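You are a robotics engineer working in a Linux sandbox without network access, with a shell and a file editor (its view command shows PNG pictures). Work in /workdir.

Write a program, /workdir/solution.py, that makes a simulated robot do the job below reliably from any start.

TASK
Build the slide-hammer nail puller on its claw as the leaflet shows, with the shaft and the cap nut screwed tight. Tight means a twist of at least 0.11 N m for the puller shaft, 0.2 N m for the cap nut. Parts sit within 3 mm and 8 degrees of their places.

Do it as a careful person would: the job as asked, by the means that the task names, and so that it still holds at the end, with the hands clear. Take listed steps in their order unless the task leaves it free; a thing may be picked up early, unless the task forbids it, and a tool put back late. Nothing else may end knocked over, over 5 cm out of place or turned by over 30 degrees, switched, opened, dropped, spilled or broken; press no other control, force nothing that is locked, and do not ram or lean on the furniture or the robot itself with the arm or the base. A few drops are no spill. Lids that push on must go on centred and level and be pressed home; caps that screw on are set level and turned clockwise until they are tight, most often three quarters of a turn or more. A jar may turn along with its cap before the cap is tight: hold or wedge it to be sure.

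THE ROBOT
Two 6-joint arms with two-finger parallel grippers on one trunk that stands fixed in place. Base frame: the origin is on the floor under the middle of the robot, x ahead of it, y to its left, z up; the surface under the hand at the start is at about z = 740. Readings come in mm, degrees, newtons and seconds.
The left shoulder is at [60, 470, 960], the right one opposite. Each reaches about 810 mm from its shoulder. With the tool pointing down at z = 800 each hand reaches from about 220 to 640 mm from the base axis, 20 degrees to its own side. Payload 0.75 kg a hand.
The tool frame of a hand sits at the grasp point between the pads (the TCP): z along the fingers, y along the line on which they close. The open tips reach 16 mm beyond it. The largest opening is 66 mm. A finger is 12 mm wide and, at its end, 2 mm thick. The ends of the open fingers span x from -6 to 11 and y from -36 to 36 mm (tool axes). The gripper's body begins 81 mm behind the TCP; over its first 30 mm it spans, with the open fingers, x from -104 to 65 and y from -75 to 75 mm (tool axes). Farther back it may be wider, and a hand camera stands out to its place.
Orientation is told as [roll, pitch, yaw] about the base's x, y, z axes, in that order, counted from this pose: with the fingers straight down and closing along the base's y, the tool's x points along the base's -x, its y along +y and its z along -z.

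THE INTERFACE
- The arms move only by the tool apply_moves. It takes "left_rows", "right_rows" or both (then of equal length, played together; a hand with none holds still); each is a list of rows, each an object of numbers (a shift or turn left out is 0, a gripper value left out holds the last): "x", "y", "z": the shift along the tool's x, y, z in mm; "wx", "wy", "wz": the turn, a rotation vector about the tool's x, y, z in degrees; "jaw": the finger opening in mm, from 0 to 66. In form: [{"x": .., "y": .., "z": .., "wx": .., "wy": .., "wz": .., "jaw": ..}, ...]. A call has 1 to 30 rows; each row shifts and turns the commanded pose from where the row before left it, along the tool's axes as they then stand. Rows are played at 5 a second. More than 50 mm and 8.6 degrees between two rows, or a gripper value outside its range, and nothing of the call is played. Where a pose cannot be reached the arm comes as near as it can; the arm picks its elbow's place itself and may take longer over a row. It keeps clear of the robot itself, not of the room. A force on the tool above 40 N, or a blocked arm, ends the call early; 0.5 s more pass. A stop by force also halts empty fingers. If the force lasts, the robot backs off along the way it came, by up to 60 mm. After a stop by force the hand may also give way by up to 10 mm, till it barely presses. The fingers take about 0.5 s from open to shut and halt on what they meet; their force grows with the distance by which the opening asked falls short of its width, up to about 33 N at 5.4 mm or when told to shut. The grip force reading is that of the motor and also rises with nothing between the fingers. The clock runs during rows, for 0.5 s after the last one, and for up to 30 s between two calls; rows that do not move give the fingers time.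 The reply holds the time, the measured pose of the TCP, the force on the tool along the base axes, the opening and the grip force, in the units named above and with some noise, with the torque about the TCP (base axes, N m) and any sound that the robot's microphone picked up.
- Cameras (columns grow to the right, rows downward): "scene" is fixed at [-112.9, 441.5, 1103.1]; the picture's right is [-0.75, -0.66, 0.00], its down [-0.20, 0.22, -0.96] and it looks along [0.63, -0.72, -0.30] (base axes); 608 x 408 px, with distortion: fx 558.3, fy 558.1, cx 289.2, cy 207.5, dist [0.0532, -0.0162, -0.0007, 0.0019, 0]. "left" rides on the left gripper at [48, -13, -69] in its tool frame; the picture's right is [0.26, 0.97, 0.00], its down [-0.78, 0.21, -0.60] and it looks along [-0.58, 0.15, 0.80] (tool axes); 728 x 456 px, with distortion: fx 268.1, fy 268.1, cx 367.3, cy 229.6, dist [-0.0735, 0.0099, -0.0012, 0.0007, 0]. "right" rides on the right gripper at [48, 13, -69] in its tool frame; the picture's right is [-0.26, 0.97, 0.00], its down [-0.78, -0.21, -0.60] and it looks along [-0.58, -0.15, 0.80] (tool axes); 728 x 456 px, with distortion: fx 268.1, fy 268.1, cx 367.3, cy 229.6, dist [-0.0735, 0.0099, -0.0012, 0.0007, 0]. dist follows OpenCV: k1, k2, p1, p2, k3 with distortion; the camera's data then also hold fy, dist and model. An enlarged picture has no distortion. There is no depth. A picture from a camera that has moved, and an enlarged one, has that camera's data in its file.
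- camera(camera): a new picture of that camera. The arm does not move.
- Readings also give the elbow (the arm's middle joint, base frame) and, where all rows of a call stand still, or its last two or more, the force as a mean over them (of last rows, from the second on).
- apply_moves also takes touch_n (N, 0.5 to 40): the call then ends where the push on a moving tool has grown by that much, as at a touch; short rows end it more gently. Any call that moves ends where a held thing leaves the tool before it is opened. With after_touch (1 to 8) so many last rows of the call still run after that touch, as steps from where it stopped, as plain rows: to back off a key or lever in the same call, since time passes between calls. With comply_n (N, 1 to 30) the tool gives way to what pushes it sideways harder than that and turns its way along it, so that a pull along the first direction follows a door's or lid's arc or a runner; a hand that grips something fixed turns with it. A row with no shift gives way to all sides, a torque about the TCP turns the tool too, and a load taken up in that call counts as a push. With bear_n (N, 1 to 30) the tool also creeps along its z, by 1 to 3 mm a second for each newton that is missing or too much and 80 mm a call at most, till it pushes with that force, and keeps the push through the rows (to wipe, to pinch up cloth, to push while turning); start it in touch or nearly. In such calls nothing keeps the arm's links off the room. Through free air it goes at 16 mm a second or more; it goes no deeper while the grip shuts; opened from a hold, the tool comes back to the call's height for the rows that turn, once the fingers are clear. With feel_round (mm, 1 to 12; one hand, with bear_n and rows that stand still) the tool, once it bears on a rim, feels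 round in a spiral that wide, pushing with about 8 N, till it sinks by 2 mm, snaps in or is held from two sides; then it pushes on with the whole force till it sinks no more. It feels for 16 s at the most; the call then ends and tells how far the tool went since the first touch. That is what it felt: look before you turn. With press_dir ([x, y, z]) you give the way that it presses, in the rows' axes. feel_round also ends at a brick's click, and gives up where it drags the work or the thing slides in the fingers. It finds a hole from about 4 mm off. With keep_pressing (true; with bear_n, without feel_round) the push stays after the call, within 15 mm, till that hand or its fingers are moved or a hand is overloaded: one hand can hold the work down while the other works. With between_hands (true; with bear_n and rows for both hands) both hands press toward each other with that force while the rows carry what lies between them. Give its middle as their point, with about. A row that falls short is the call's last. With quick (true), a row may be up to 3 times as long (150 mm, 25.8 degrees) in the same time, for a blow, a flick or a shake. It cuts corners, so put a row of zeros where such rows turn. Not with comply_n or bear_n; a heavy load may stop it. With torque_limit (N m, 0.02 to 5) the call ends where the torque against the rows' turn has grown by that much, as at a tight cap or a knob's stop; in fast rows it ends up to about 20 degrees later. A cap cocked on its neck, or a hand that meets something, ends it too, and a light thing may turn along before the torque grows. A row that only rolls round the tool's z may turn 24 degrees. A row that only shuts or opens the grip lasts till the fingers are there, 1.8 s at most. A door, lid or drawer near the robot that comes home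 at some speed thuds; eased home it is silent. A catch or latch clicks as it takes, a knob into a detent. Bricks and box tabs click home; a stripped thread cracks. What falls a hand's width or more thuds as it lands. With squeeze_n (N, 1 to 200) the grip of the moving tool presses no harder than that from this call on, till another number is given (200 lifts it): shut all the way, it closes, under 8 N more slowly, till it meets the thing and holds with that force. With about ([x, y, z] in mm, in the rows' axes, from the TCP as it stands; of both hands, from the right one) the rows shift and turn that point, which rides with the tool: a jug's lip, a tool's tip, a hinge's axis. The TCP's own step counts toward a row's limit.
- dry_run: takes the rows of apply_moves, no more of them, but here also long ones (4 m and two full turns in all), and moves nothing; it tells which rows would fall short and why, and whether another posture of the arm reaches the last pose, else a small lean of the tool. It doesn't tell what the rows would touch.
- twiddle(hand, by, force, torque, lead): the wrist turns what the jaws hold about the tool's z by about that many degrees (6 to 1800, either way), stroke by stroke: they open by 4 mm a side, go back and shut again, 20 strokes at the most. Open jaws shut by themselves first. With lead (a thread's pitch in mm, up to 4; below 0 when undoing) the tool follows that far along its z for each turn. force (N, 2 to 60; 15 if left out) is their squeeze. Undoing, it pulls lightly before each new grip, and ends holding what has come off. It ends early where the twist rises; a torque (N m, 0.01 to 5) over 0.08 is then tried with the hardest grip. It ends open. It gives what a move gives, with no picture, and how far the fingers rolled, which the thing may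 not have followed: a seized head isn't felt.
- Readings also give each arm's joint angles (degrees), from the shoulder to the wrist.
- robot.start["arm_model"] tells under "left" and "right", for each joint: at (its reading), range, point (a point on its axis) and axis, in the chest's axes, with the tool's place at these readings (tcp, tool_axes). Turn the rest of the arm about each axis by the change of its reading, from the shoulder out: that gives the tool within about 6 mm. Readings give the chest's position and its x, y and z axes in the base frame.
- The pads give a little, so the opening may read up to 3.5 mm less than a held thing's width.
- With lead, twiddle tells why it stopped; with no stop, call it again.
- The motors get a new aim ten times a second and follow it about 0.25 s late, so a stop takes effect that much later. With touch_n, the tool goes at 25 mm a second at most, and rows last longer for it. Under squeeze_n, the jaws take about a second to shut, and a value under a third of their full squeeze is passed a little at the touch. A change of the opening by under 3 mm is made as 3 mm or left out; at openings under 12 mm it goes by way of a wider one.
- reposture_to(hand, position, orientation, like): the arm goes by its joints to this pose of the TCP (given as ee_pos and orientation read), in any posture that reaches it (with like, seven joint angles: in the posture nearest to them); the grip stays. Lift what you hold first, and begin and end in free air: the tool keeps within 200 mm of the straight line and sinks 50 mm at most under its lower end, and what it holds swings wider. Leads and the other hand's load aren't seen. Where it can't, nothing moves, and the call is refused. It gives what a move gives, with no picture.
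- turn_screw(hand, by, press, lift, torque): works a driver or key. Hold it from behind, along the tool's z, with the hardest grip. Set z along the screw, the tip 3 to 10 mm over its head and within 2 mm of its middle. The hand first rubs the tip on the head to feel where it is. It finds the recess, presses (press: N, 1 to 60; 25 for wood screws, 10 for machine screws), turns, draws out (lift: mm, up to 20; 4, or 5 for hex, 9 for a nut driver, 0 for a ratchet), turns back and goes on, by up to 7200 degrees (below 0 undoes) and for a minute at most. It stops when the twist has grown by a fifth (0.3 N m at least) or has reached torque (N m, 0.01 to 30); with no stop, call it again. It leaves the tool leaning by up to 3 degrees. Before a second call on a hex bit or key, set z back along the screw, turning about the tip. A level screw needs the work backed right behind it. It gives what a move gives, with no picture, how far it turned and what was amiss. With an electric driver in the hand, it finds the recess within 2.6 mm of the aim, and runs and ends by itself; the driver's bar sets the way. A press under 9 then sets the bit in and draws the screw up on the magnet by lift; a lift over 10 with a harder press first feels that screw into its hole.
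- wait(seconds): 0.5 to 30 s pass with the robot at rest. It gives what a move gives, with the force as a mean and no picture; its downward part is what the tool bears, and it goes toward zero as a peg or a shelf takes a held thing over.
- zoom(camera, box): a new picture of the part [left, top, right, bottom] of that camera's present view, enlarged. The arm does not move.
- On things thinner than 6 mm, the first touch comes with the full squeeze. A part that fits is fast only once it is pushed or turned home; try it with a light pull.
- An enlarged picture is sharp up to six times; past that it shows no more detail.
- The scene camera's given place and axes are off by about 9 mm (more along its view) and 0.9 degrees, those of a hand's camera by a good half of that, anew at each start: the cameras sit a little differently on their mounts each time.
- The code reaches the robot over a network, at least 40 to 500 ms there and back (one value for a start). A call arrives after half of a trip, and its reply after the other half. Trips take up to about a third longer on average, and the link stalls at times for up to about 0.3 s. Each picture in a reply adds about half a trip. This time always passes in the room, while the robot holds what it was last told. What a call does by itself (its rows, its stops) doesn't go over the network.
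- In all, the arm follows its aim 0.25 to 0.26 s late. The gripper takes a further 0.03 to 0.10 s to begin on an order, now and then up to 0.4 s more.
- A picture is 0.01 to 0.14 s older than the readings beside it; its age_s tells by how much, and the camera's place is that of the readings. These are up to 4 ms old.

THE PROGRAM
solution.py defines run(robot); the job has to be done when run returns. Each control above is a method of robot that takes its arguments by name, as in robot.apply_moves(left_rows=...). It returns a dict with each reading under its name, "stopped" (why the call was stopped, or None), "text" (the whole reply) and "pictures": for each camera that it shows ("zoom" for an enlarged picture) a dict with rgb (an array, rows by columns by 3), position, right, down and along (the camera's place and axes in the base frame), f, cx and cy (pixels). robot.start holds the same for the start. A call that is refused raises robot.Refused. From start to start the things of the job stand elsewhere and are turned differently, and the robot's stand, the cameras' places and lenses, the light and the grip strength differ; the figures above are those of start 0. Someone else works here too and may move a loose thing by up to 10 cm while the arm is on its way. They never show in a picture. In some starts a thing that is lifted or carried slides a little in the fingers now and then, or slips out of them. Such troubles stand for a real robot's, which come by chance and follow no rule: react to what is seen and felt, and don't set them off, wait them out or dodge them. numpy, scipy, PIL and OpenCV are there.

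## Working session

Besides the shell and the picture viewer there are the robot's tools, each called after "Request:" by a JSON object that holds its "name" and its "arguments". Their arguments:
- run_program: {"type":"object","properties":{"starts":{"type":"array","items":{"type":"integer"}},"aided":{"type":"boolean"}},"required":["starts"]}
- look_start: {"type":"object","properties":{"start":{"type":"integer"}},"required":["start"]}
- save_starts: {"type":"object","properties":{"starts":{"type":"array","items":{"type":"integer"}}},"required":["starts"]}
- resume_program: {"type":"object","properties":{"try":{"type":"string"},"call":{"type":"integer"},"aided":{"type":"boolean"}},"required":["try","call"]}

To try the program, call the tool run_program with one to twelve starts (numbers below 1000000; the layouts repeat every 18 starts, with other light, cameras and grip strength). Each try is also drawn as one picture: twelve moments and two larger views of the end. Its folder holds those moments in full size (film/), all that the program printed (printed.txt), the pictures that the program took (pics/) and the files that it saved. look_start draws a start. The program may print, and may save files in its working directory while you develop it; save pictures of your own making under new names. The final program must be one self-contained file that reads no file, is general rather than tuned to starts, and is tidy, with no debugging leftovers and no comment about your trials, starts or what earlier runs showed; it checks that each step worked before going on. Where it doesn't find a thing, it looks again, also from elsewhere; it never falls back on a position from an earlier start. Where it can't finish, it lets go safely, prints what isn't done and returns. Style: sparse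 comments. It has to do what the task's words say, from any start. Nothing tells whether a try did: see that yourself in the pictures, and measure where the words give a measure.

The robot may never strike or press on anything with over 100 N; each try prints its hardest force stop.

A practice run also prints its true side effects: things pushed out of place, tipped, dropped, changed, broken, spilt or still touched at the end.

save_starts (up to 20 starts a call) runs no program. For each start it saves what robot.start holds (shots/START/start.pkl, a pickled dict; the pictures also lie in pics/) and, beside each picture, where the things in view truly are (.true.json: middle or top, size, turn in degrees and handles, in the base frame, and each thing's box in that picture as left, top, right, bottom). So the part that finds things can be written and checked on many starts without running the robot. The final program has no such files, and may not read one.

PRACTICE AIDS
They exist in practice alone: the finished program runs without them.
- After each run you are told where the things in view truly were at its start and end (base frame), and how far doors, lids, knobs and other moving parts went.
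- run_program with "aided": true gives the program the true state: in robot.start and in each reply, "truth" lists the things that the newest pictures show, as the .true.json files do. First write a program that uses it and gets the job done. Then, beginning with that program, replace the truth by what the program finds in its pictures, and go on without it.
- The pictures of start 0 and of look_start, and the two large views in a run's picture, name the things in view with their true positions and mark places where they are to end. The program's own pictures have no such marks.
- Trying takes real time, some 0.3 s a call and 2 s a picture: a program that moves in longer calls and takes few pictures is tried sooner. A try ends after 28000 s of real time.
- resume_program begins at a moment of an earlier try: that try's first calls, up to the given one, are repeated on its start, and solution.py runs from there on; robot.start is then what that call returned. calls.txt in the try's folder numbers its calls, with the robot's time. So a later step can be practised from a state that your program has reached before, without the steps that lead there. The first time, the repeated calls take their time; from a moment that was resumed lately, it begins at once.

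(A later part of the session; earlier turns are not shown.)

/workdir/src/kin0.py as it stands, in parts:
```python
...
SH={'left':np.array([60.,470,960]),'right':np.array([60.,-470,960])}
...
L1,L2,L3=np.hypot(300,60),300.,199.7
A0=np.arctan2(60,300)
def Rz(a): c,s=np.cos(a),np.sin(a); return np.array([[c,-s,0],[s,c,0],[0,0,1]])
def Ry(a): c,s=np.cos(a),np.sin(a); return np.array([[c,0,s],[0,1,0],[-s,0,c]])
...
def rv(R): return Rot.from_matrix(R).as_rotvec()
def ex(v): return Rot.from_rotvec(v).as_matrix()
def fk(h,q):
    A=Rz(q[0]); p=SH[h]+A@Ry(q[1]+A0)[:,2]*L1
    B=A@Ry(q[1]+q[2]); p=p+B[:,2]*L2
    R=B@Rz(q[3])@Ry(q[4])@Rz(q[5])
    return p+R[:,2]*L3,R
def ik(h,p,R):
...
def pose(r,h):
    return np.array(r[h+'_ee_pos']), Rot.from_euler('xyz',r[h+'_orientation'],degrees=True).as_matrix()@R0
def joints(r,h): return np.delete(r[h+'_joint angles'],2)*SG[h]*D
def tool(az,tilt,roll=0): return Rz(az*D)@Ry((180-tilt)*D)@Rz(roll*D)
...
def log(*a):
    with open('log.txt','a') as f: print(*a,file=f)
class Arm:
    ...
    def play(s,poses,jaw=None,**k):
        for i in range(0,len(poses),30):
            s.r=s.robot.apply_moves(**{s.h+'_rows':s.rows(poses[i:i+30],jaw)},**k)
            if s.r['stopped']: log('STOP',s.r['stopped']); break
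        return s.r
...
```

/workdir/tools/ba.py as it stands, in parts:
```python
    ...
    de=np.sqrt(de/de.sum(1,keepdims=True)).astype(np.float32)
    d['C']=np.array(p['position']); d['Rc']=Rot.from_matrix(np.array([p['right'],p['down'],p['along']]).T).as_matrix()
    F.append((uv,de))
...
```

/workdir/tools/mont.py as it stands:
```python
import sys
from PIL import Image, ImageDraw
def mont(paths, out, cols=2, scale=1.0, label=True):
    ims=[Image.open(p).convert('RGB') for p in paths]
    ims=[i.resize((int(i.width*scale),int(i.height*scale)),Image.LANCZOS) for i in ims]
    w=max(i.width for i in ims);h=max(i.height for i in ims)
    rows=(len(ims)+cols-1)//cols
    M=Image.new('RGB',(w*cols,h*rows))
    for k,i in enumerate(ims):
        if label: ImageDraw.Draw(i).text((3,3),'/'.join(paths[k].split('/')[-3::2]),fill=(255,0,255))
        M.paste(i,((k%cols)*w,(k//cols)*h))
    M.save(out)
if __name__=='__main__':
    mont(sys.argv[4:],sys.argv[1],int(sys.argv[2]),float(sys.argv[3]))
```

View /tmp/a.png

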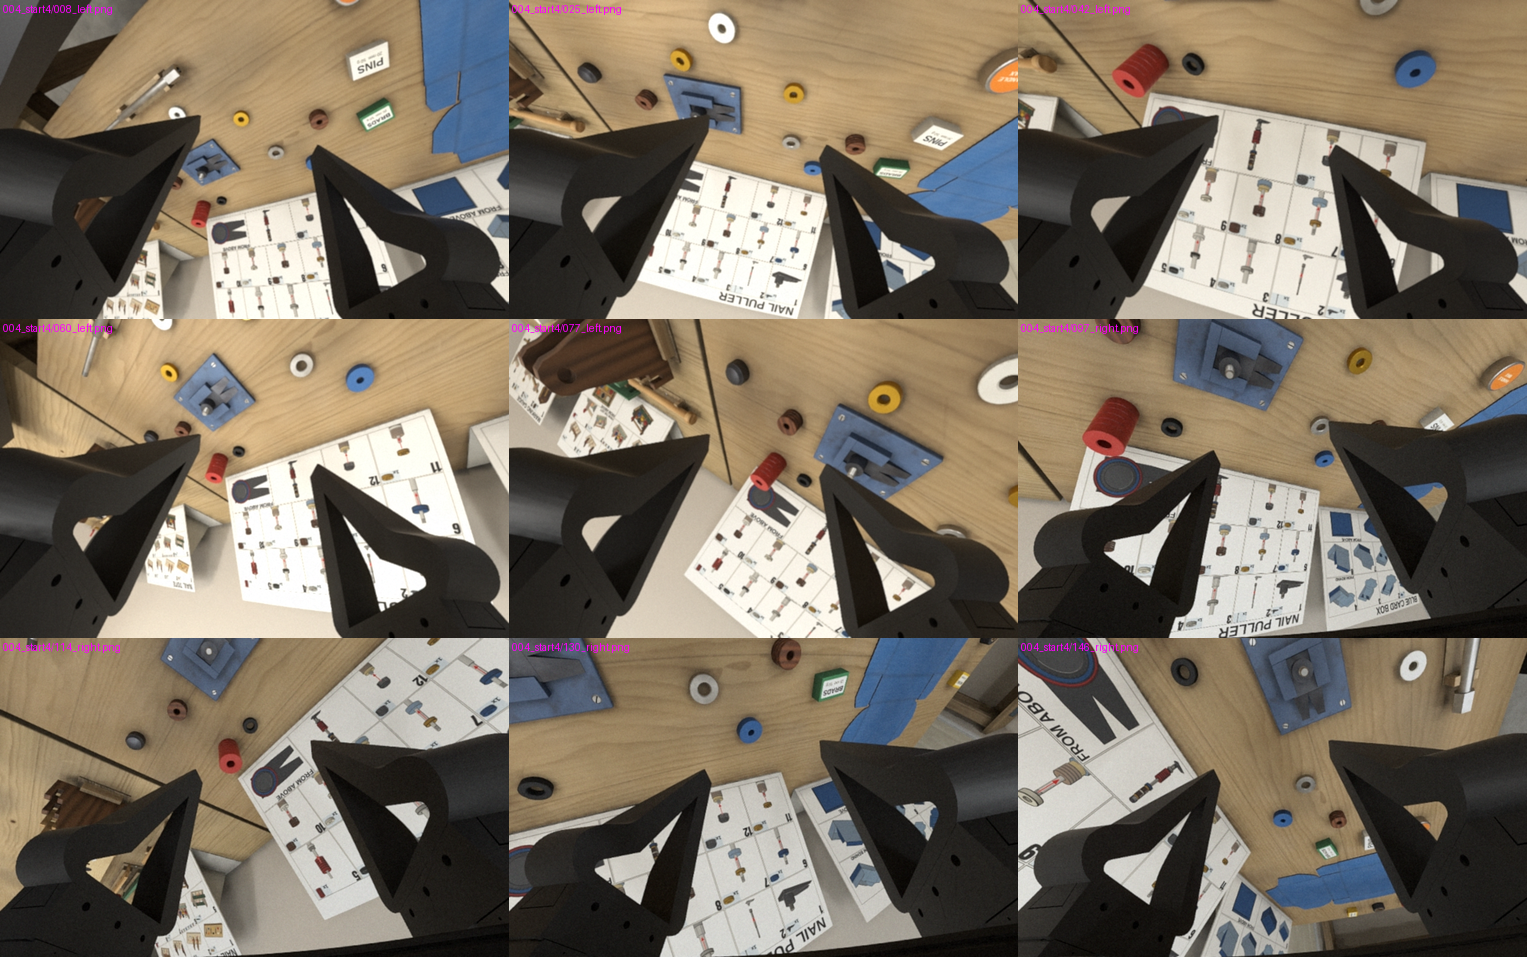

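```bash
cd /workdir; cat > tools/fitk.py <<'E'
import sys,pickle,cv2; sys.path.insert(0,'src')
from kin0 import *
from scipy.optimize import least_squares
data,X,obs,n=pickle.load(open(sys.argv[1],'rb'))
pi=obs[:,1].astype(int); good=np.bincount(pi,n>1)==0
X=X[good&(np.bincount(pi)>=4)]
# table plane
best=None;rng=np.random.default_rng(0); Z=X[(abs(X[:,2]-740)<40)&(X[:,0]<600)]
for k in range(2000):
    a,b,c=Z[rng.choice(len(Z),3,False)];nn=np.cross(b-a,c-a);nn/=np.linalg.norm(nn);m=abs((Z-a)@nn)<1
    if best is None or m.sum()>best.sum(): best=m
P=Z[best];cen=P.mean(0);nn=np.linalg.svd(P-cen)[2][2];nn*=np.sign(nn[2]);print('plane',len(P),len(Z),cen,nn/D)
MO={}
for d in data:
    h=d['h'];p,R=pose(d['r'],h)
    MO.setdefault(h,[]).append(np.r_[R.T@(d['C']-p),rv(R.T@d['Rc'])])
for h in MO: print(h,np.mean(MO[h],0),np.std(MO[h],0)*[1,1,1,57,57,57]); MO[h]=np.mean(MO[h],0)
for d in data:
    h=d['h'];R=d['Rc']@ex(MO[h][3:]).T;p=d['C']-R@MO[h][:3];d['q']=ik(h,p,R); d['p']=p;d['R']=R
    d['qc']=ik(h,*d['cmd'])
def grav(q):
    A=Rz(0);e=Ry(q[1]+A0)[:,2]*L1;B=Ry(q[1]+q[2]);w=e+B[:,2]*L2;R=B@Rz(q[3])@Ry(q[4])@Rz(q[5])
    ms=[(0.8,e*0.7,1),(0.75,e+B[:,2]*L2*.6,2),(0.75,w+R[:,2]*85,5)]
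    ax=[None,(np.zeros(3),A[:,1]),(e,A[:,1]),(w,B[:,2]),(w,(B@Rz(q[3]))[:,1]),(w,R[:,2])]
    t=np.zeros(6)
    for j in range(1,6):
        for m,c,l in ms:
            if l>=j: t[j]+=np.cross(c-ax[j][0],[0,0,-9.81e-3*m])@ax[j][1]
    return t
for d in data: d['g']=grav(d['q'])
def run(terms,show=True):
    names=[('sim',7)]+[(h+t,k) for h in SH for t,k in terms]
    def unpack(x):
        o={};i=0
        for nme,k in names: o[nme]=x[i:i+k];i+=k
        return o
    def res(x,full=False):
        o=unpack(x);s=o['sim'];Rs=ex(s[3:6]*D);f=lambda c:cen+Rs@(c-cen)*(1+s[6]/100)+s[:3];out=[]
        for d in data:
            h=d['h'];q=d['q'].copy();g=lambda t,k=6:o.get(h+t,np.zeros(k))
            q+=(g('off')+g('grav')*d['g']+g('scale')*d['q']+g('back')*np.tanh(d['g']/0.05)+g('fric')*(d['qc']-d['q'])/D+g('sin')*np.sin(d['q'])+g('cos')*np.cos(d['q']))*D
            p,R=fk(h,q); b=g('base'); p=SH[h]+ex(b[3:]*D)@(p-SH[h])+b[:3];R=ex(b[3:]*D)@R
            m=g('cam');C=p+R@(MO[h][:3]+m[:3]);Rc=R@ex(m[3:]*D)@ex(MO[h][3:])
            out.append(np.r_[f(d['Ct'])-C,rv(Rs@d['Rt']@Rc.T)/D])
        out=np.array(out)
        if full: return out
        return np.r_[(out*[1,1,1,4,4,4]).ravel(),x[7:]*0.05,(f(cen)[2]-740)*10,(Rs@nn)[:2]/D*30]
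    r=least_squares(res,np.zeros(sum(k for _,k in names)))
    out=res(r.x,True);print([t for t,_ in terms],'rms',out[:30].std(0),out[30:].std(0))
    if show:
        for k,v in unpack(r.x).items(): print('   ',k,v)
    return out
if __name__=='__main__':
  o=run([]); print(o.mean(0),o[::6])
  run([('cam',6)])
  run([('cam',6),('off',6)])
  run([('cam',6),('off',6),('grav',6)])
  for t in ('scale','back','fric','base'): run([('cam',6),('off',6),('grav',6),(t,6)])
E
time python3 tools/fitk.py /tmp/ba4.pkl
```

```text
plane 54 158 [422.95 127.89 755.69] [-0.24 -3.05 57.21]
left [ 47.56 -11.92 -68.73  -0.55  -0.42   1.26] [0.42 0.24 0.19 0.04 0.06 0.03]
right [ 48.06  12.62 -68.7   -0.45  -0.58   1.76] [0.12 0.22 0.15 0.07 0.05 0.04]
[] rms [3.31 3.66 1.51 0.37 0.38 0.32] [2.03 3.49 2.29 0.49 0.34 0.45]
    sim [  0.08   1.62 -14.18  -1.64  -0.78   2.2    3.63]
[-0.   -0.   -2.52 -1.35  1.23 -0.61] [[ -8.93   6.03  -6.88  -2.27   0.56   0.03]
 [ -9.91   3.95  -7.63  -1.42  -0.2    0.  ]
 [ -5.54   5.6   -7.27  -1.27  -0.22  -0.26]
 [ -2.83   9.    -5.56  -2.1    0.8   -0.37]
 [ -1.68   9.73  -7.33  -1.42   0.39  -0.28]
 [  3.83 -11.17  -3.45  -0.76   1.93  -1.75]
 [  4.02  -4.26   1.08   0.01   2.7   -1.02]
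 [  9.07  -1.24   4.09  -0.45   2.34  -0.94]
 [  5.79  -9.03   1.93  -1.36   2.82  -0.56]
 [  4.71 -11.41   0.37  -1.37   3.02  -0.19]]
['cam'] rms [2.75 2.98 2.07 0.5  0.96 0.46] [3.03 2.85 2.1  0.99 0.96 0.6 ]
    sim [ -3.5   -0.26 -15.31  -2.3   -0.22   1.1    3.73]
    leftcam [13.92  2.53  0.09  2.36 -0.7   0.31]
    rightcam [ 0.39 -2.12 -5.19  0.79  2.7   2.31]
['cam', 'off'] rms [1.68 1.81 1.54 0.13 0.28 0.3 ] [0.83 0.72 1.11 0.1  0.25 0.11]
    sim [ -3.51 -13.62 -15.62  -2.84   0.24   0.01   3.48]
    leftcam [ 8.2   0.16  4.14  0.96 -0.35  0.29]
    leftoff [-0.01 -0.74  1.08 -2.85 -1.83  2.12]
    rightcam [  0.53   1.91 -14.99   0.07   0.1    0.02]
    rightoff [-1.49  0.58  0.6   0.82  2.65  1.51]
['cam', 'off', 'grav'] rms [1.17 1.57 1.34 0.2  0.33 0.26] [0.91 0.58 0.81 0.13 0.25 0.12]
    sim [ -2.94 -15.53 -15.63  -2.89   0.24  -0.1    3.24]
    leftcam [ 7.06  0.01  3.84  1.15 -0.58  0.49]
    leftoff [-0.06  0.67 -2.82 -2.56 -1.85  1.97]
    leftgrav [ 0.   -0.14  1.01  3.49  0.65 -0.  ]
    rightcam [  0.54   1.93 -14.11   0.07   0.11   0.02]
    rightoff [-1.59 -0.3   1.99  0.78  2.7   1.52]
    rightgrav [-0.    0.09 -0.33  0.11 -0.11  0.  ]
['cam', 'off', 'grav', 'scale'] rms [1.08 1.38 1.3  0.17 0.29 0.27] [0.8  0.65 0.87 0.16 0.24 0.14]
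    sim [ -3.64 -15.69 -15.64  -2.9    0.24  -0.13   3.71]
    leftcam [ 7.06 -0.15  3.13  1.04 -0.6   0.6 ]
    leftoff [ 0.3   0.8  -3.05 -2.71 -3.49  1.94]
    leftgrav [ 0.   -0.22  0.9   4.4   2.82  0.  ]
    leftscale [0.45 0.76 0.49 0.84 1.2  0.21]
    rightcam [  0.93   2.08 -14.     0.08   0.11   0.01]
    rightoff [-2.1  -0.02  2.45  0.78  3.23  1.56]
    rightgrav [ 0.   -0.05 -0.33 -0.78 -0.88  0.  ]
    rightscale [ 0.55  0.82 -0.12 -0.38 -0.35 -0.07]
['cam', 'off', 'grav', 'back'] rms [1.15 1.57 1.34 0.2  0.32 0.26] [0.9  0.6  0.81 0.13 0.24 0.12]
    sim [ -2.96 -15.53 -15.64  -2.89   0.24  -0.1    3.26]
    leftcam [ 7.05  0.    3.84  1.15 -0.58  0.49]
    leftoff [-0.06  0.33 -1.39 -2.55 -1.53  1.96]
    leftgrav [-0.   -0.14  1.    2.92  0.82 -0.  ]
    leftback [ 0.    0.33 -1.39  0.1  -0.35  0.  ]
    rightcam [  0.54   1.94 -14.16   0.07   0.11   0.02]
    rightoff [-1.6  -0.16  1.01  0.79  2.76  1.52]
    rightgrav [-0.    0.09 -0.34  2.08  0.08 -0.  ]
    rightback [ 0.   -0.16  1.01 -0.23 -0.11  0.  ]
['cam', 'off', 'grav', 'fric'] rms [1.16 1.57 1.32 0.2  0.31 0.25] [0.89 0.65 0.78 0.14 0.2  0.12]
    sim [ -3.14 -15.69 -15.64  -2.9    0.24  -0.13   3.36]
    leftcam [ 7.17 -0.05  3.67  1.15 -0.54  0.49]
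    leftoff [-0.09  0.58 -2.41 -2.57 -1.89  1.94]
    leftgrav [ 0.   -0.13  0.89  3.07  0.83  0.  ]
    leftfric [ 0.02  0.04 -0.02 -0.12  0.2  -0.16]
    rightcam [  0.64   1.93 -14.14   0.09   0.12   0.03]
    rightoff [-1.6  -0.52  2.24  0.67  2.7   1.51]
    rightgrav [-0.    0.11 -0.37  0.85 -0.23 -0.  ]
    rightfric [ 0.12  0.04 -0.05  0.41 -0.09  0.09]
['cam', 'off', 'grav', 'base'] rms [0.12 0.13 0.19 0.02 0.02 0.02] [0.2  0.25 0.24 0.03 0.05 0.04]
    sim [ -5.12 -12.23 -15.69  -3.05   0.24   0.02   2.98]
    leftcam [ 6.01 -0.43 -6.28  0.65 -0.08  0.66]
    leftoff [-0.16 -0.01 -0.54 -1.69  0.06  1.56]
    leftgrav [ 0.   -0.    0.02  0.08 -0.08  0.  ]
    leftbase [ -0.05   1.18 -26.63  -2.04   0.33  -0.16]
    rightcam [  0.08   2.08 -12.38   0.04   0.16   0.  ]
    rightoff [-0.6  -0.58  0.56  1.34  2.36  1.73]
    rightgrav [-0.    0.   -0.01 -0.12 -0.19  0.  ]
    rightbase [ 0.05 -1.18  6.02 -1.78  0.52 -0.6 ]
real	0m18.499s
user	0m23.760s
sys	0m0.060s
```

```bash
cd /workdir
cat > /tmp/f.py <<'E'
import sys,pickle,cv2; sys.path.insert(0,'src'); sys.path.insert(0,'tools'); sys.argv=['','/tmp/ba4.pkl']
from fitk import *
run([('cam',6),('off',6),('base',6)])
M={'left':[6.01,-0.43,-6.28,0.65,-0.08,0.66],'right':[0.08,2.08,-12.38,0.04,0.16,0.]}
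out=[]
for h in SH:
    ims=np.array([d['pic']['rgb'] for d in data if d['h']==h]); im=np.median(ims,0); pc=[d['pic'] for d in data if d['h']==h][0]
    im=(255*(im/255)**0.5).astype(np.uint8); im=cv2.resize(im,None,fx=3,fy=3,interpolation=cv2.INTER_CUBIC)
    K=np.array([[pc['f'],0,pc['cx']],[0,pc['fy'],pc['cy']],[0,0,1]])
    for m,col in((np.zeros(6),(255,0,0)),(np.array(M[h]),(0,255,0))):
        C=MO[h][:3]+m[:3];Rc=ex(m[3:]*D)@ex(MO[h][3:])
        P=np.array([[x,y,z] for x in(-6,0,6) for y in(-33,33) for z in(16,0)],float)
        uv=cv2.projectPoints((P-C)@Rc,np.zeros(3),np.zeros(3),K,np.array(pc['dist']))[0][:,0]
        for u in uv: cv2.circle(im,tuple(np.int32(u*3+1)),3,col,-1)
    out.append(im[380:880,650:1600])
cv2.imwrite('/tmp/a.png',np.vstack(out)[...,::-1])
E
python3 /tmp/f.py
```

```text
plane 54 158 [422.95 127.89 755.69] [-0.24 -3.05 57.21]
left [ 47.56 -11.92 -68.73  -0.55  -0.42   1.26] [0.42 0.24 0.19 0.04 0.06 0.03]
right [ 48.06  12.62 -68.7   -0.45  -0.58   1.76] [0.12 0.22 0.15 0.07 0.05 0.04]
['cam', 'off', 'base'] rms [0.13 0.13 0.18 0.03 0.02 0.02] [0.2  0.25 0.24 0.04 0.05 0.04]
    sim [ -5.15 -12.18 -15.69  -3.05   0.24   0.02   2.98]
    leftcam [ 6.04 -0.42 -6.27  0.65 -0.07  0.65]
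    leftoff [-0.16 -0.05 -0.47 -1.7   0.05  1.56]
    leftbase [ -0.05   1.18 -26.7   -2.04   0.33  -0.17]
    rightcam [  0.08   2.07 -12.18   0.03   0.15   0.  ]
    rightoff [-0.6  -0.56  0.54  1.33  2.32  1.73]
    rightbase [ 0.05 -1.18  6.27 -1.78  0.51 -0.6 ]
```

View /tmp/a.png

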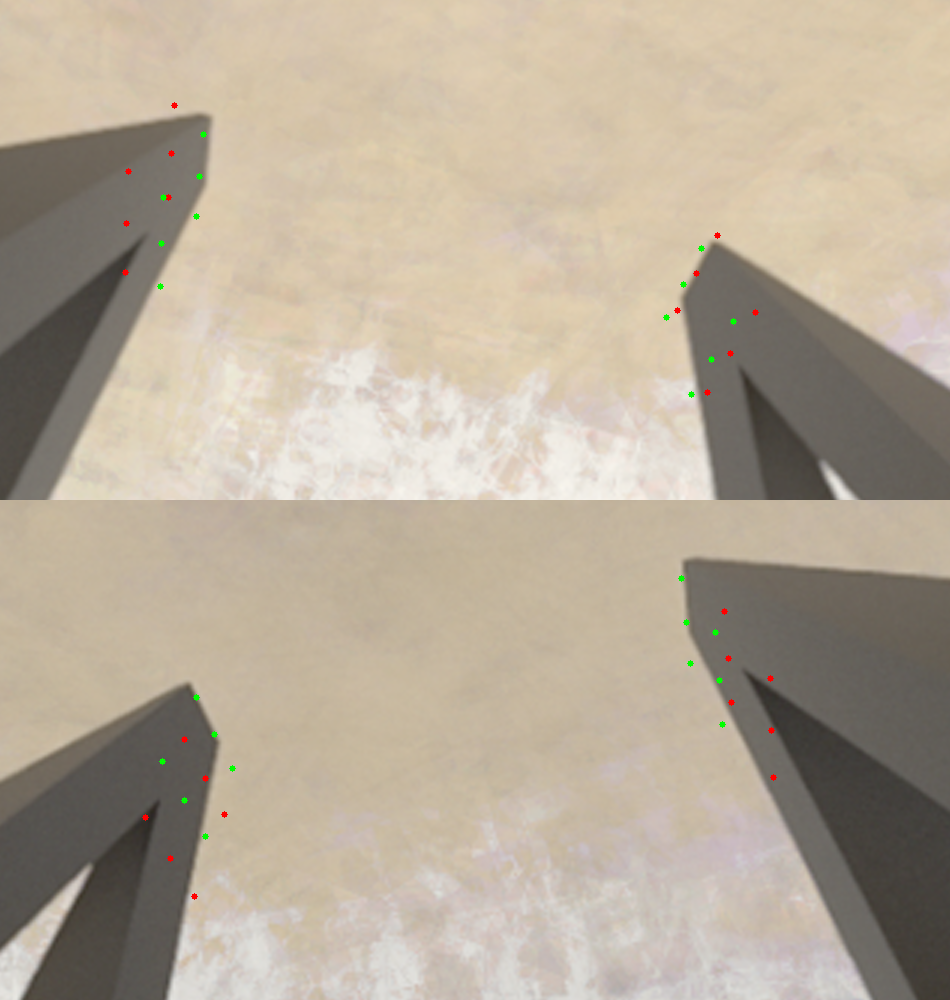

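```bash
cd /workdir; cat > src/vis0.py <<'E'
import cv2
from scipy.ndimage import map_coordinates
class View:
    def __init__(s,pic,C=None,R=None):
        s.rgb=pic['rgb']; s.h,s.w=s.rgb.shape[:2]
        s.f=np.array([pic['f'],pic.get('fy',pic['f'])]); s.c=np.array([pic['cx'],pic['cy']]); s.k=np.array(pic.get('dist',[0.]*5),float)
        s.C=np.array(pic['position'],float) if C is None else C
        s.R=Rot.from_matrix(np.array([pic['right'],pic['down'],pic['along']]).T).as_matrix() if R is None else R
        s.im=cv2.GaussianBlur(np.sqrt(s.rgb.astype(np.float32)+4)*16,(0,0),0.7)
    def project(s,X):
        Y=(np.asarray(X,float)-s.C)@s.R; z=np.maximum(Y[...,2],1e-3); x,y=Y[...,0]/z,Y[...,1]/z
        r=np.minimum(x*x+y*y,6); k=s.k; g=1+r*(k[0]+r*(k[1]+r*k[4]))
        return np.stack([x*g+2*k[2]*x*y+k[3]*(r+2*x*x),y*g+k[2]*(r+2*y*y)+2*k[3]*x*y],-1)*s.f+s.c
    def ray(s,uv):
        K=np.array([[s.f[0],0,s.c[0]],[0,s.f[1],s.c[1]],[0,0,1]])
        n=cv2.undistortPointsIter(np.array(uv,float).reshape(-1,1,2),K,s.k,None,None,(3,30,1e-9))[:,0]
        return np.c_[n,np.ones(len(n))]@s.R.T
    def onplane(s,uv,z):
        r=s.ray(uv); return s.C+r*((z-s.C[2])/r[:,2])[:,None]
    def inside(s,uv,m=3): return (uv[...,0]>m)&(uv[...,1]>m)&(uv[...,0]<s.w-1-m)&(uv[...,1]<s.h-1-m)
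    def sample(s,uv):
        u=uv.reshape(-1,uv.shape[-2],2).astype(np.float32)
        return cv2.remap(s.im,u[...,0],u[...,1],cv2.INTER_LINEAR,borderMode=cv2.BORDER_REPLICATE).reshape(*uv.shape[:-1],3)
def circle(c,r,n=48):
    a=np.arange(n)*2*np.pi/n; u=np.c_[np.cos(a),np.sin(a),0*a]
    return c+r*u,np.c_[-u[:,1],u[:,0],0*a]
def edges(v,X,T,rng):
    uv=v.project(X); t=v.project(X+0.05*T)-uv; t/=np.linalg.norm(t,axis=1,keepdims=True)+1e-12; n=np.c_[t[:,1],-t[:,0]]
    o=np.arange(-rng-1,rng+1.01,0.5)
    P=sum(v.sample(uv[:,None]+o[:,None]*n[:,None]+k*t[:,None]) for k in(-1,0,1))/3
    g=np.linalg.norm(P[:,2:]-P[:,:-2],axis=2); o=o[1:-1]
    pk=(g[:,1:-1]>=g[:,2:])&(g[:,1:-1]>=g[:,:-2])
    i=np.argmax(pk*g[:,1:-1]*np.exp(-0.5*(o[1:-1]/rng)**2),1)+1; k=np.arange(len(i))
    a,b,c=g[k,i-1],g[k,i],g[k,i+1]; off=o[i]+0.25*np.clip((a-c)/np.minimum(a-2*b+c,-1e-6),-1,1)
    return uv+off[:,None]*n,n,b*pk.any(1)*v.inside(uv)
E
cat > /tmp/g.py <<'E'
import sys,pickle,cv2,json; sys.path.insert(0,'src')
exec(open('src/kin0.py').read()+open('src/vis0.py').read())
from scipy.optimize import least_squares
data,X,obs,n=pickle.load(open('/tmp/ba4.pkl','rb'))
cen=np.array([422.95,127.89,755.69]);s=np.array([-5.15,-12.18,-15.69,-3.05,0.24,0.02,2.98]);Rs=ex(s[3:6]*D)
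f=lambda c:cen+Rs@(c-cen)*(1+s[6]/100)+s[:3]
V=[View(d['pic'],f(d['Ct']),Rs@d['Rt']) for d in data]
T={}
for c in('scene','left','right'):
    for t in json.load(open(f'shots/4/pics/000_{c}.true.json'))['things']: T[(t['name'],tuple(t['centre']))]=t
A=[];B=[]
for t in T.values():
    if t['size'][0]!=t['size'][1] or t['name'] in('wax','cap nut'): continue
    c0=np.r_[t['centre'][:2],740+t['size'][2]]; r=t['size'][0]/2
    vs=[v for v in V if v.inside(v.project(c0),30) and v.project(c0)[1]<170]
    best=(0,)
    G=np.stack(np.meshgrid(np.arange(-16,17,2),np.arange(-16,17,2),np.arange(-16,17,2)),-1).reshape(-1,3)+c0
    P,_=circle(0,1,16); sc=0
    for v in vs: sc=sc+np.minimum(np.linalg.norm(v.sample(v.project(G[:,None]+P*(r+1)))-v.sample(v.project(G[:,None]+P*(r-1))),axis=2),40).mean(1)
    c=G[sc.argmax()]
    for rng in(3,2,1.5,1.5):
        E=[edges(v,*circle(c,r),rng) for v in vs]
        res=lambda x:np.concatenate([((v.project(circle(x,r)[0])-e[0])*e[1]).sum(1)*np.minimum(e[2]/15,1) for v,e in zip(vs,E)])
        c=least_squares(res,c,loss='cauchy',f_scale=0.4).x
    print(t['name'],len(vs),c,c-c0);A.append(c);B.append(c0)
A=np.array(A);B=np.array(B);R=Rot.align_vectors(B-B.mean(0),A-A.mean(0))[0];print(R.as_rotvec()/D,B.mean(0)-A.mean(0),A.std(0)/B.std(0),R.apply(A-A.mean(0))+B.mean(0)-B, A.mean(0))
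E
python3 /tmp/g.py
```

```text
anvil ring 26 [485.52  32.24 735.32] [ -3.48 -13.76 -13.68]
rubber buffer 20 [ 556.94 -161.09  742.66] [ -6.06 -14.09  -7.34]
sliding weight 12 [ 551.96 -217.63  792.89] [ -7.04 -12.63  -5.11]
stop collar 19 [545.36  86.05 736.21] [ -2.64 -13.95 -15.79]
brass ferrule 24 [ 373.47 -127.48  741.07] [ -5.53 -11.48  -7.93]
leather grip 15 [456.07 126.15 742.26] [ -1.93 -12.85 -16.74]
white spacer 20 [330.23 -69.47 738.63] [ -4.77 -11.47  -9.37]
leather grip 20 [ 447.72 -206.97  754.09] [ -7.28 -11.97  -4.91]
brass ferrule 23 [393.18  17.59 736.16] [ -3.82 -12.41 -12.84]
[ 2.   -0.2   0.83] [ 4.73 12.74 10.41] [1.   1.   1.15] [[-0.02 -0.33 -0.02]
 [ 0.17  0.25 -0.16]
 [-0.15 -0.08  0.04]
 [ 0.02  0.27 -0.02]
 [ 0.24  0.25 -0.27]
 [ 0.15 -0.15  0.09]
 [ 0.16 -0.31  0.15]
 [-0.42  0.43  0.24]
 [-0.15 -0.33 -0.04]] [460.05 -57.85 746.59]
```

```bash
cd /workdir; cat > /tmp/h.py <<'E'
import sys,pickle; sys.path.insert(0,'src'); sys.path.insert(0,'tools'); sys.argv=['','/tmp/ba4.pkl']
import fitk
from fitk import *
s=np.array([-5.15,-12.18,-15.69,-3.05,0.24,0.02,2.98]);Rs=ex(s[3:6]*D);c0=cen.copy()
R2=ex(np.array([2,-.2,.83])*D);m=np.array([460.05,-57.85,746.59])
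for d in data:
    c=c0+Rs@(d['Ct']-c0)*(1+s[6]/100)+s[:3]; d['Ct']=m+R2@(c-m)+[4.73,12.74,10.41]; d['Rt']=R2@Rs@d['Rt']
fitk.cen=np.array([450,-80,740.]);fitk.nn=np.array([0,0,1.])
run([('cam',6),('off',6)]);run([('cam',6),('off',6),('grav',6)]);run([('cam',6),('off',6),('base',6)])
for t in('back','fric','scale'): run([('cam',6),('off',6),('grav',6),(t,6)])
print({h:MO[h].round(5).tolist() for h in MO})
pickle.dump(data,open('/tmp/true4.pkl','wb'))
E
python3 /tmp/h.py
```

```text
plane 54 158 [422.95 127.89 755.69] [-0.24 -3.05 57.21]
left [ 47.56 -11.92 -68.73  -0.55  -0.42   1.26] [0.42 0.24 0.19 0.04 0.06 0.03]
right [ 48.06  12.62 -68.7   -0.45  -0.58   1.76] [0.12 0.22 0.15 0.07 0.05 0.04]
['cam', 'off'] rms [0.41 0.19 0.22 0.05 0.04 0.03] [0.48 0.44 0.4  0.08 0.08 0.07]
    sim [-4.19 -5.73  0.   -0.02 -0.05 -0.89 -0.07]
    leftcam [ 6.17 -0.25 -6.38  0.72 -0.07  0.65]
    leftoff [-0.21 -0.17 -0.25 -1.8  -0.04  1.73]
    rightcam [  0.03   1.82 -12.17  -0.07   0.18   0.03]
    rightoff [-1.37 -0.76  0.83  1.61  2.25  1.56]
['cam', 'off', 'grav'] rms [0.4  0.19 0.23 0.04 0.05 0.03] [0.46 0.42 0.4  0.08 0.08 0.07]
    sim [-4.24 -5.72  0.   -0.02 -0.05 -0.9  -0.09]
    leftcam [ 6.04 -0.29 -6.39  0.73 -0.11  0.69]
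    leftoff [-0.21 -0.18 -0.68 -1.77  0.03  1.71]
    leftgrav [-0.    0.    0.13  0.46 -0.32 -0.  ]
    rightcam [  0.     1.83 -12.3   -0.06   0.19   0.03]
    rightoff [-1.37 -0.72  0.47  1.62  2.27  1.57]
    rightgrav [-0.   -0.    0.11 -0.26 -0.3   0.  ]
['cam', 'off', 'base'] rms [0.13 0.13 0.18 0.03 0.02 0.02] [0.2  0.25 0.24 0.04 0.05 0.04]
    sim [-4.48 -5.38 -0.    0.   -0.   -0.82 -0.  ]
    leftcam [ 6.02 -0.42 -6.35  0.65 -0.07  0.66]
    leftoff [-0.16 -0.05 -0.48 -1.69  0.06  1.56]
    leftbase [-0.05  1.46  0.39 -0.05  0.13 -0.16]
    rightcam [  0.08   2.07 -12.17   0.03   0.15   0.01]
    rightoff [-0.59 -0.56  0.54  1.33  2.32  1.73]
    rightbase [ 0.05 -1.46  0.66  0.22  0.32 -0.59]
['cam', 'off', 'grav', 'back'] rms [0.4  0.19 0.23 0.04 0.05 0.03] [0.46 0.42 0.39 0.08 0.09 0.07]
    sim [-4.23 -5.72  0.   -0.02 -0.05 -0.9  -0.1 ]
    leftcam [ 6.03 -0.29 -6.39  0.73 -0.11  0.69]
    leftoff [-0.21 -0.09 -0.34 -1.77  0.24  1.7 ]
    leftgrav [ 0.   -0.    0.13  0.5  -0.21 -0.  ]
    leftback [ 0.   -0.09 -0.34 -0.01 -0.24  0.  ]
    rightcam [  0.     1.83 -12.3   -0.06   0.19   0.03]
    rightoff [-1.37 -0.36  0.23  1.62  2.27  1.57]
    rightgrav [-0.   -0.    0.11 -0.19 -0.31  0.  ]
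    rightback [-0.   -0.36  0.23 -0.01  0.01  0.  ]
['cam', 'off', 'grav', 'fric'] rms [0.37 0.16 0.22 0.04 0.05 0.04] [0.4  0.41 0.36 0.07 0.09 0.08]
    sim [-4.38 -5.88  0.   -0.02 -0.04 -0.91 -0.03]
    leftcam [ 6.04 -0.31 -6.42  0.73 -0.1   0.69]
    leftoff [-0.23 -0.21 -0.62 -1.77  0.04  1.69]
    leftgrav [ 0.    0.    0.11  0.52 -0.29  0.  ]
    leftfric [-0.    0.01  0.01  0.05  0.03  0.02]
    rightcam [  0.09   1.82 -12.31  -0.05   0.19   0.04]
    rightoff [-1.38 -0.8   0.55  1.62  2.25  1.55]
    rightgrav [-0.   -0.    0.1  -0.11 -0.23  0.  ]
    rightfric [ 0.18 -0.01  0.03  0.08 -0.03  0.04]
['cam', 'off', 'grav', 'scale'] rms [0.23 0.17 0.2  0.05 0.04 0.03] [0.34 0.38 0.37 0.07 0.08 0.08]
    sim [-5.05 -6.02  0.01 -0.02 -0.04 -0.9  -0.13]
    leftcam [ 5.97 -0.31 -6.46  0.69 -0.12  0.68]
    leftoff [-0.21  0.03  0.3  -1.79 -0.09  1.66]
    leftgrav [ 0.   -0.03 -0.04  0.43 -0.09 -0.  ]
    leftscale [ 0.08 -0.01 -0.21  0.05  0.01  0.01]
    rightcam [  0.12   1.9  -12.19  -0.06   0.18   0.02]
    rightoff [-1.55 -0.74  1.88  1.63  2.21  1.59]
    rightgrav [ 0.   -0.01 -0.1  -1.1  -0.07  0.  ]
    rightscale [ 0.23 -0.16 -0.32 -0.38 -0.07  0.03]
{'left': [47.55881, -11.92076, -68.73183, -0.5455, -0.41894, 1.26387], 'right': [48.05659, 12.61737, -68.69797, -0.44915, -0.58336, 1.75814]}
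```

```bash
cd /workdir
cat > /tmp/h.py <<'E'
import sys,pickle; sys.path.insert(0,'src')
from kin0 import *
data=pickle.load(open('/tmp/true4.pkl','rb'))
for h in SH:
    ds=[d for d in data if d['h']==h]
    qc=np.array([d['qc'] for d in ds]);q=np.array([d['q'] for d in ds]);g=np.array([d['g'] for d in ds])
    mv=np.diff(qc,axis=0)/D;e=(qc-q)[1:]/D;g=g[1:]
    for j in range(6):
        up=mv[:,j]>2;dn=mv[:,j]<-2
        print(h,j,'up',e[up,j].mean().round(2),e[up,j].std().round(2),'dn',e[dn,j].mean().round(2),e[dn,j].std().round(2))
    for j in(1,2):
        o=np.argsort(g[:,j]); print(' '.join(f"({g[i,j]:.1f},{mv[i,j]:.0f},{e[i,j]:.2f})" for i in o))
E
python3 /tmp/h.py
```

```text
left 0 up -0.01 0.22 dn -0.11 0.09
left 1 up 0.29 0.19 dn -1.0 0.31
left 2 up 0.28 0.2 dn -0.32 0.34
left 3 up 0.24 0.46 dn -0.05 0.19
left 4 up 0.02 0.27 dn -0.14 0.22
left 5 up 0.18 0.23 dn -0.31 0.4
(4.8,-51,-0.53) (5.7,-2,-0.41) (5.7,-10,-0.64) (5.7,-11,-0.54) (6.4,10,0.45) (6.6,1,0.61) (7.2,17,0.46) (7.4,6,0.51) (7.6,-3,-0.96) (7.9,-2,-1.01) (7.9,-3,-1.18) (8.0,-5,-0.99) (8.0,-2,-1.02) (8.0,-3,-0.97) (8.1,1,-0.31) (8.2,-6,-1.23) (8.2,9,0.36) (8.2,-4,-1.27) (8.3,5,0.48) (8.5,12,0.28) (8.6,-13,-0.57) (8.6,4,0.18) (8.8,1,0.19) (9.2,-5,-1.49) (9.3,-3,-1.44) (9.3,-4,-1.21) (9.3,15,0.08) (9.6,21,-0.12) (9.6,8,0.25)
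(3.4,70,0.23) (3.4,6,0.23) (3.4,31,0.36) (3.5,-4,-0.53) (3.5,-1,-0.29) (3.5,-5,-0.58) (3.6,-15,-0.45) (3.6,8,0.24) (3.6,2,0.42) (3.6,2,0.47) (3.6,14,0.64) (3.6,-3,-0.30) (3.6,8,0.21) (3.7,11,0.61) (3.7,9,0.09) (3.7,-4,-0.34) (3.7,6,0.13) (3.7,1,0.02) (3.7,2,0.58) (3.7,-17,-0.58) (3.7,-1,-0.85) (3.8,-5,0.08) (3.8,-16,-0.05) (3.8,-4,-0.67) (3.8,-31,0.03) (3.8,3,-0.05) (3.8,-12,-0.79) (3.8,-2,-0.68) (3.9,-22,0.39)
right 0 up 0.13 0.09 dn -0.04 0.15
right 1 up 0.14 0.25 dn -1.15 0.29
right 2 up 0.4 0.33 dn -0.34 0.49
right 3 up 0.56 0.17 dn 0.11 0.37
right 4 up -0.23 0.28 dn -0.34 0.29
right 5 up 0.24 0.18 dn -0.56 0.39
(5.7,-42,-0.80) (5.7,2,0.32) (5.7,-4,-0.75) (5.7,27,0.48) (6.4,-14,-0.76) (6.7,9,0.23) (6.8,6,0.46) (6.8,-8,-1.16) (7.0,6,0.28) (7.1,9,0.43) (7.3,1,0.34) (7.3,4,0.15) (7.3,-11,-0.94) (7.5,5,0.13) (7.5,3,0.02) (7.6,-6,-1.47) (7.6,-9,-1.28) (8.0,-12,-1.39) (8.2,1,-0.45) (8.3,-1,-0.97) (8.4,30,0.08) (8.4,-10,-1.41) (8.5,10,-0.07) (8.6,2,0.00) (8.6,16,0.36) (8.7,-5,-1.52) (9.0,3,0.14) (9.1,10,-0.42) (9.1,19,-0.29)
(3.1,33,0.34) (3.1,6,0.46) (3.3,-13,-0.25) (3.3,-0,-0.22) (3.3,43,-0.09) (3.4,-17,-0.69) (3.4,-28,0.92) (3.5,5,0.61) (3.5,51,0.25) (3.5,-0,-0.42) (3.5,-10,-0.25) (3.6,16,0.10) (3.6,-10,-0.06) (3.6,4,1.11) (3.6,-27,-0.64) (3.7,2,0.43) (3.7,-41,-0.64) (3.7,-2,-0.32) (3.7,-13,-0.06) (3.7,-1,0.01) (3.7,-27,-1.00) (3.7,17,0.47) (3.7,13,0.30) (3.7,6,0.81) (3.7,5,0.02) (3.7,-14,-0.80) (3.8,-7,-0.63) (3.9,-19,0.30) (3.9,-2,-0.69)
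```

```bash
cd /workdir; cat > src/arm1.py <<'E'
from scipy.optimize import least_squares
def chain(q):
    A=Rz(q[0]); p=A@Ry(q[1]+A0)[:,2]*L1
    B=A@Ry(q[1]+q[2]); p=p+B[:,2]*L2
    R=B@Rz(q[3])@Ry(q[4])@Rz(q[5])
    return p+R[:,2]*L3,R
CAL4={'left':dict(mo=[47.55881, -11.92076, -68.73183, -0.5455, -0.41894, 1.26387],cam=[6.02,-0.42,-6.35,0.65,-0.07,0.66],off=[-0.16,-0.05,-0.48,-1.69,0.06,1.56],base=[-0.05,1.46,0.39,-0.05,0.13,-0.16]),
 'right':dict(mo=[48.05659, 12.61737, -68.69797, -0.44915, -0.58336, 1.75814],cam=[0.08,2.07,-12.17,0.03,0.15,0.01],off=[-0.59,-0.56,0.54,1.33,2.32,1.73],base=[0.05,-1.46,0.66,0.22,0.32,-0.59])}
def W4(p): return np.array([450,-80,740.])+Rz(-0.82*D)@(np.array(p,float)-[450,-80,740.])+[-4.48,-5.38,0]
class Hand(Arm):
    def __init__(s,robot,h,cal=CAL4):
        Arm.__init__(s,robot,h); c={k:np.array(v) for k,v in cal[h].items()}
        s.off=c['off']*D; s.bp=SH[h]+c['base'][:3]; s.bR=ex(c['base'][3:]*D)
        s.cp=c['mo'][:3]+c['cam'][:3]; s.cR=ex(c['cam'][3:]*D)@ex(c['mo'][3:]); s.mo=c['mo']
        s.qc=s.q()
    def true(s,q):
        p,R=chain(q+s.off); return s.bp+s.bR@p,s.bR@R
    def q(s,r=None):
        r=r or s.r; q=joints(r,s.h); p,R=pose(r,s.h)
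        def res(x):
            a,B=fk(s.h,x); return np.r_[(a-p)/0.1,rv(B@R.T)/D/0.06,(x-q)/D/0.15]
        return least_squares(res,q,method='lm').x
    def solve(s,p,R,q0=None,free=None):
        if q0 is None: q0=ik(s.h,np.array(p,float),R)
        def res(x):
            a,B=s.true(x); w=rv(B@R.T)/D
            if free: return np.r_[a-p,w[:2]*3,w[2]*1e-3,x[3]/D*0.3]
            return np.r_[a-p,w*3,(x[3]-q0[3])*0.3]
        return least_squares(res,q0,method='lm').x
    def playq(s,Q,jaw=None,**k):
        s.qc=Q[-1]; return s.play([fk(s.h,q) for q in Q],jaw,**k)
    def jpath(s,q,mm=45,deg=8):
        for n in range(1,300):
            Q=[s.qc+(q-s.qc)*t for t in np.arange(n+1)/n]; P=[fk(s.h,x) for x in Q]
            if all(np.linalg.norm(a[0]-b[0])<mm and np.linalg.norm(rv(a[1].T@b[1]))<deg*D for a,b in zip(P,P[1:])): return Q[1:]
    def to(s,p,R,jaw=None,hold=1,free=None,**k):
        q=s.solve(p,R,free=free); s.playq(s.jpath(q)+[q]*hold,jaw,**k); return q
    def view(s,pic):
        R=Rot.from_matrix(np.array([pic['right'],pic['down'],pic['along']]).T).as_matrix()@ex(s.mo[3:]).T; p=pic['position']-R@s.mo[:3]
        q=joints(s.r,s.h)
        def res(x):
            a,B=fk(s.h,x); return np.r_[(a-p)/0.1,rv(B@R.T)/D/0.03,(x-q)/D/0.3]
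        q=least_squares(res,q,method='lm').x; p,R=s.true(q)
        v=View(pic,p+R@s.cp,R@s.cR); v.q=q; v.tool=(p,R); return v
    def look(s,X=None,mm=30,tag=''):
        if X is None: pic=s.robot.camera(camera=s.h)['pictures'][s.h]
        else:
            p,R=s.true(s.q()); v=View(s.robot.start['pictures'][s.h] if s.h in s.robot.start['pictures'] else PIC0[s.h],p+R@s.cp,R@s.cR)
            u=v.project(np.array(X,float)); d=max(mm*268/np.linalg.norm(X-v.C),38)
            box=[int(max(0,u[0]-d*1.6)),int(max(0,u[1]-d)),int(min(v.w,u[0]+d*1.6)),int(min(v.h,u[1]+d))]
            pic=s.robot.zoom(camera=s.h,box=box)['pictures']['zoom']
        v=s.view(pic); SAVED.append(dict(tag=tag,pic=pic,C=v.C,R=v.R,tool=v.tool,h=s.h)); pickle.dump(SAVED[-1],open(f'v_{len(SAVED):02d}_{tag}.pkl','wb')); return v
    def aim(s,X,dist,az,el,up=22):
        d=np.array([np.cos(az*D)*np.cos(el*D),np.sin(az*D)*np.cos(el*D),-np.sin(el*D)])
        R=tool(az,90-el-36+up); return s.to(np.array(X)-d*dist-R@s.cp,R,hold=2)
    def tshow(s,t=''):
        r,h=s.r,s.h; q=s.q(); p,R=s.true(q)
        log(t,r['time'],'p',p,'c-q',(s.qc-q)/D,'q',(q/D).round(1),'F',r[h+'_wrist_force'],r[h+'_wrist_torque'],r[h+'_opening'],r[h+'_grasp_force'],r['stopped'] or '')
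SAVED=[]
PIC0={h:dict(rgb=np.zeros((456,728,3),np.uint8),f=268.1,cx=367.3,cy=229.6,dist=[-0.0735,0.0099,-0.0012,0.0007,0],position=[0,0,0],right=[1,0,0],down=[0,1,0],along=[0,0,1]) for h in SH}
E
cat > src/e2.py <<'E'
def run(robot):
    L,Rr=Hand(robot,'left'),Hand(robot,'right')
    L.to([250,330,1050],tool(-30,0))
    stud=W4([450,-98,775])
    Rr.aim(stud,130,45,60); Rr.look(stud,50,'fix'); Rr.look(stud,15,'stud')
    Rr.aim(stud,110,45,25,5); Rr.look(stud,15,'stud')
    sh=W4([286,-111,760])
    Rr.to(Rr.true(Rr.qc)[0]+[0,0,80],Rr.true(Rr.qc)[1])
    Rr.aim(sh,200,10,80); Rr.look(None,0,'shaft'); Rr.look(sh+[0,90,0],25,'hex'); Rr.look(sh+[0,-90,0],25,'tip'); Rr.look(sh+[0,-30,0],25,'shoulder')
    for nm,p in(('spacer',[335,-58,748]),('ferrule',[379,-116,749])): Rr.look(W4(p),15,nm)
    Rr.aim(W4([480,-200,760]),170,35,65)
    for nm,p in(('buffer',[563,-147,750]),('weight',[559,-205,790]),('grip',[455,-195,759]),('cap',[423,-280,760])): Rr.look(W4(p),25,nm)
    Rr.to([450,-98,1015],tool(45,40),free=1,hold=3)
    L.aim(W4([510,80,750]),170,-40,65)
    for nm,p in(('anvil',[489,46,749]),('collar',[548,100,752])): L.look(W4(p),20,nm)
    p,R=Rr.true(Rr.qc); g=p-R[:,2]*60
    L.aim(g,280,-45,10,15); L.look(g,120,'gripper')
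    L.to([250,330,1050],tool(-30,0))
    q0=Rr.qc.copy()
    for j,step,n in((0,.1,8),(4,.15,8),(1,.25,8),(2,.2,8),(3,.2,6)):
        for sg in(1,-1):
            for i in range(n if sg>0 else 2*n-2):
                q=Rr.qc.copy(); q[j]+=sg*step*D; Rr.playq([q]); log(j,sg,((q-q0)/D)[j].round(2),(Rr.q()-q0)/D)
        Rr.playq([q0])
    Rr.tshow()
    Rr.to([480,-110,900],tool(45,40),free=1); Rr.tshow()
    for p in([480,-20,830],[440,-60,800],[380,-140,800],[380,-140,900]):
        Rr.to(p,tool(45,38),free=1); Rr.tshow('sing')
E
cat > tools/b.sh <<'E'
cat src/kin0.py src/vis0.py src/arm1.py "$@" > solution.py; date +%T
E
sh tools/b.sh src/e2.py
```

```text
05:47:32
```

Request:
{"name": "run_program", "arguments": {"starts": [4]}}

```text
start 4: the program crashed; ended at 21 s after 19 calls; force stops 0; side effects: none; picture: runs/005_start4/film.png
truly, at the start (base frame, mm): anvil ring middle [489.0, 46.0, 744.0], turned 76.0 degrees; rubber buffer middle [563.0, -147.0, 745.0], turned 163.0 degrees; sliding weight middle [559.0, -205.0, 769.0], turned 71.0 degrees; stop collar middle [548.0, 100.0, 746.0], turned 29.0 degrees; brass ferrule middle [379.0, -116.0, 744.0], turned 30.0 degrees; leather grip middle [458.0, 139.0, 749.0], turned -86.0 degrees; white spacer middle [335.0, -58.0, 744.0], turned -102.0 degrees; leather grip middle [455.0, -195.0, 749.0], turned 35.0 degrees; brass ferrule middle [397.0, 30.0, 744.0], turned 172.0 degrees; puller shaft middle [286.0, -111.0, 760.0], turned 180.0 degrees; cap nut middle [423.0, -280.0, 750.0], turned -166.0 degrees; tote end middle [410.0, -427.0, 827.0], turned -90.0 degrees; puller claw middle [450.0, -81.0, 765.0], turned -90.0 degrees; tote end middle [410.0, -469.0, 827.0], turned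 -90.0 degrees; wax middle [315.0, 225.0, 749.0], turned -78.0 degrees; cross divider middle [410.0, -511.0, 770.0], turned -90.0 degrees
truly, at the end (base frame, mm): anvil ring middle [489.0, 46.0, 744.0], turned 76.0 degrees; rubber buffer middle [563.0, -147.0, 745.0], turned 163.0 degrees; sliding weight middle [559.0, -205.0, 769.0], turned 71.0 degrees; stop collar middle [548.0, 100.0, 746.0], turned 29.0 degrees; brass ferrule middle [379.0, -116.0, 744.0], turned 30.0 degrees; leather grip middle [458.0, 139.0, 749.0], turned -86.0 degrees; white spacer middle [335.0, -58.0, 744.0], turned -102.0 degrees; leather grip middle [455.0, -195.0, 749.0], turned 35.0 degrees; brass ferrule middle [397.0, 30.0, 744.0], turned 172.0 degrees; puller shaft middle [286.0, -111.0, 760.0], turned 180.0 degrees; cap nut middle [423.0, -280.0, 750.0], turned -166.0 degrees; puller claw middle [450.0, -81.0, 765.0], turned -90.0 degrees; tote end middle [410.0, -427.0, 827.0], turned -90.0 degrees; tote end middle [410.0, -469.0, 827.0], turned -90.0 degrees; nail puller leaflet middle [727.0, -47.0, 873.0], turned -95.0 degrees; handle rod middle [559.0, -510.0, 762.0], turned 0.0 degrees
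truly, parts that move: blue card box right front ear turns from 90 (shut) to 0 (open) degrees: -0 at the start, -0 to -0 on the way, -0 at the end; blue card box inner wall turns from 90 (shut) to 0 (open) degrees: 0 at the start, 0 to 0 on the way, 0 at the end; blue card box wall top turns from 90 (shut) to 0 (open) degrees: -0 at the start, -0 to -0 on the way, -0 at the end
Traceback (most recent call last):
  File "solution.py", line 177, in run
    for nm,p in(('buffer',[563,-147,750]),('weight',[559,-205,790]),('grip',[455,-195,759]),('cap',[423,-280,760])): Rr.look(W4(p),25,nm)
                                                                                                                     ~~~~~~~^^^^^^^^^^^^^
  File "solution.py", line 156, in look
    pic=s.robot.zoom(camera=s.h,box=box)['pictures']['zoom']
        ~~~~~~~~~~~~^^^^^^^^^^^^^^^^^^^^
Refused: -29 is not a number from 0 to 456
```

```bash
cd /workdir; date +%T; d=$(ls -d runs/* | tail -1); python3 - $d <<'E'
import sys,re
L=open(sys.argv[1]+'/log.txt').read().splitlines()
cur=None
for l in L:
    m=re.match(r'(\d) (-?1) (\S+) \[(.*)\]',l)
    if m:
        j=int(m[1]); v=m[4].split()
        if cur!=j: print('\njoint',j,end=': '); cur=j
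        print(f"{m[3]}>{v[j]}",end=' ')
    else: print('\n'+l,end='')
E
python3 tools/mont.py /tmp/a.png 4 0.62 $d/pics/0[0-9][1-9]_*.png $d/pics/0[1-9]0_*.png
```

```text
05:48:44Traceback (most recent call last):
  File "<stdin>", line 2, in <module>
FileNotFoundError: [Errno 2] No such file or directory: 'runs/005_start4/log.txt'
```

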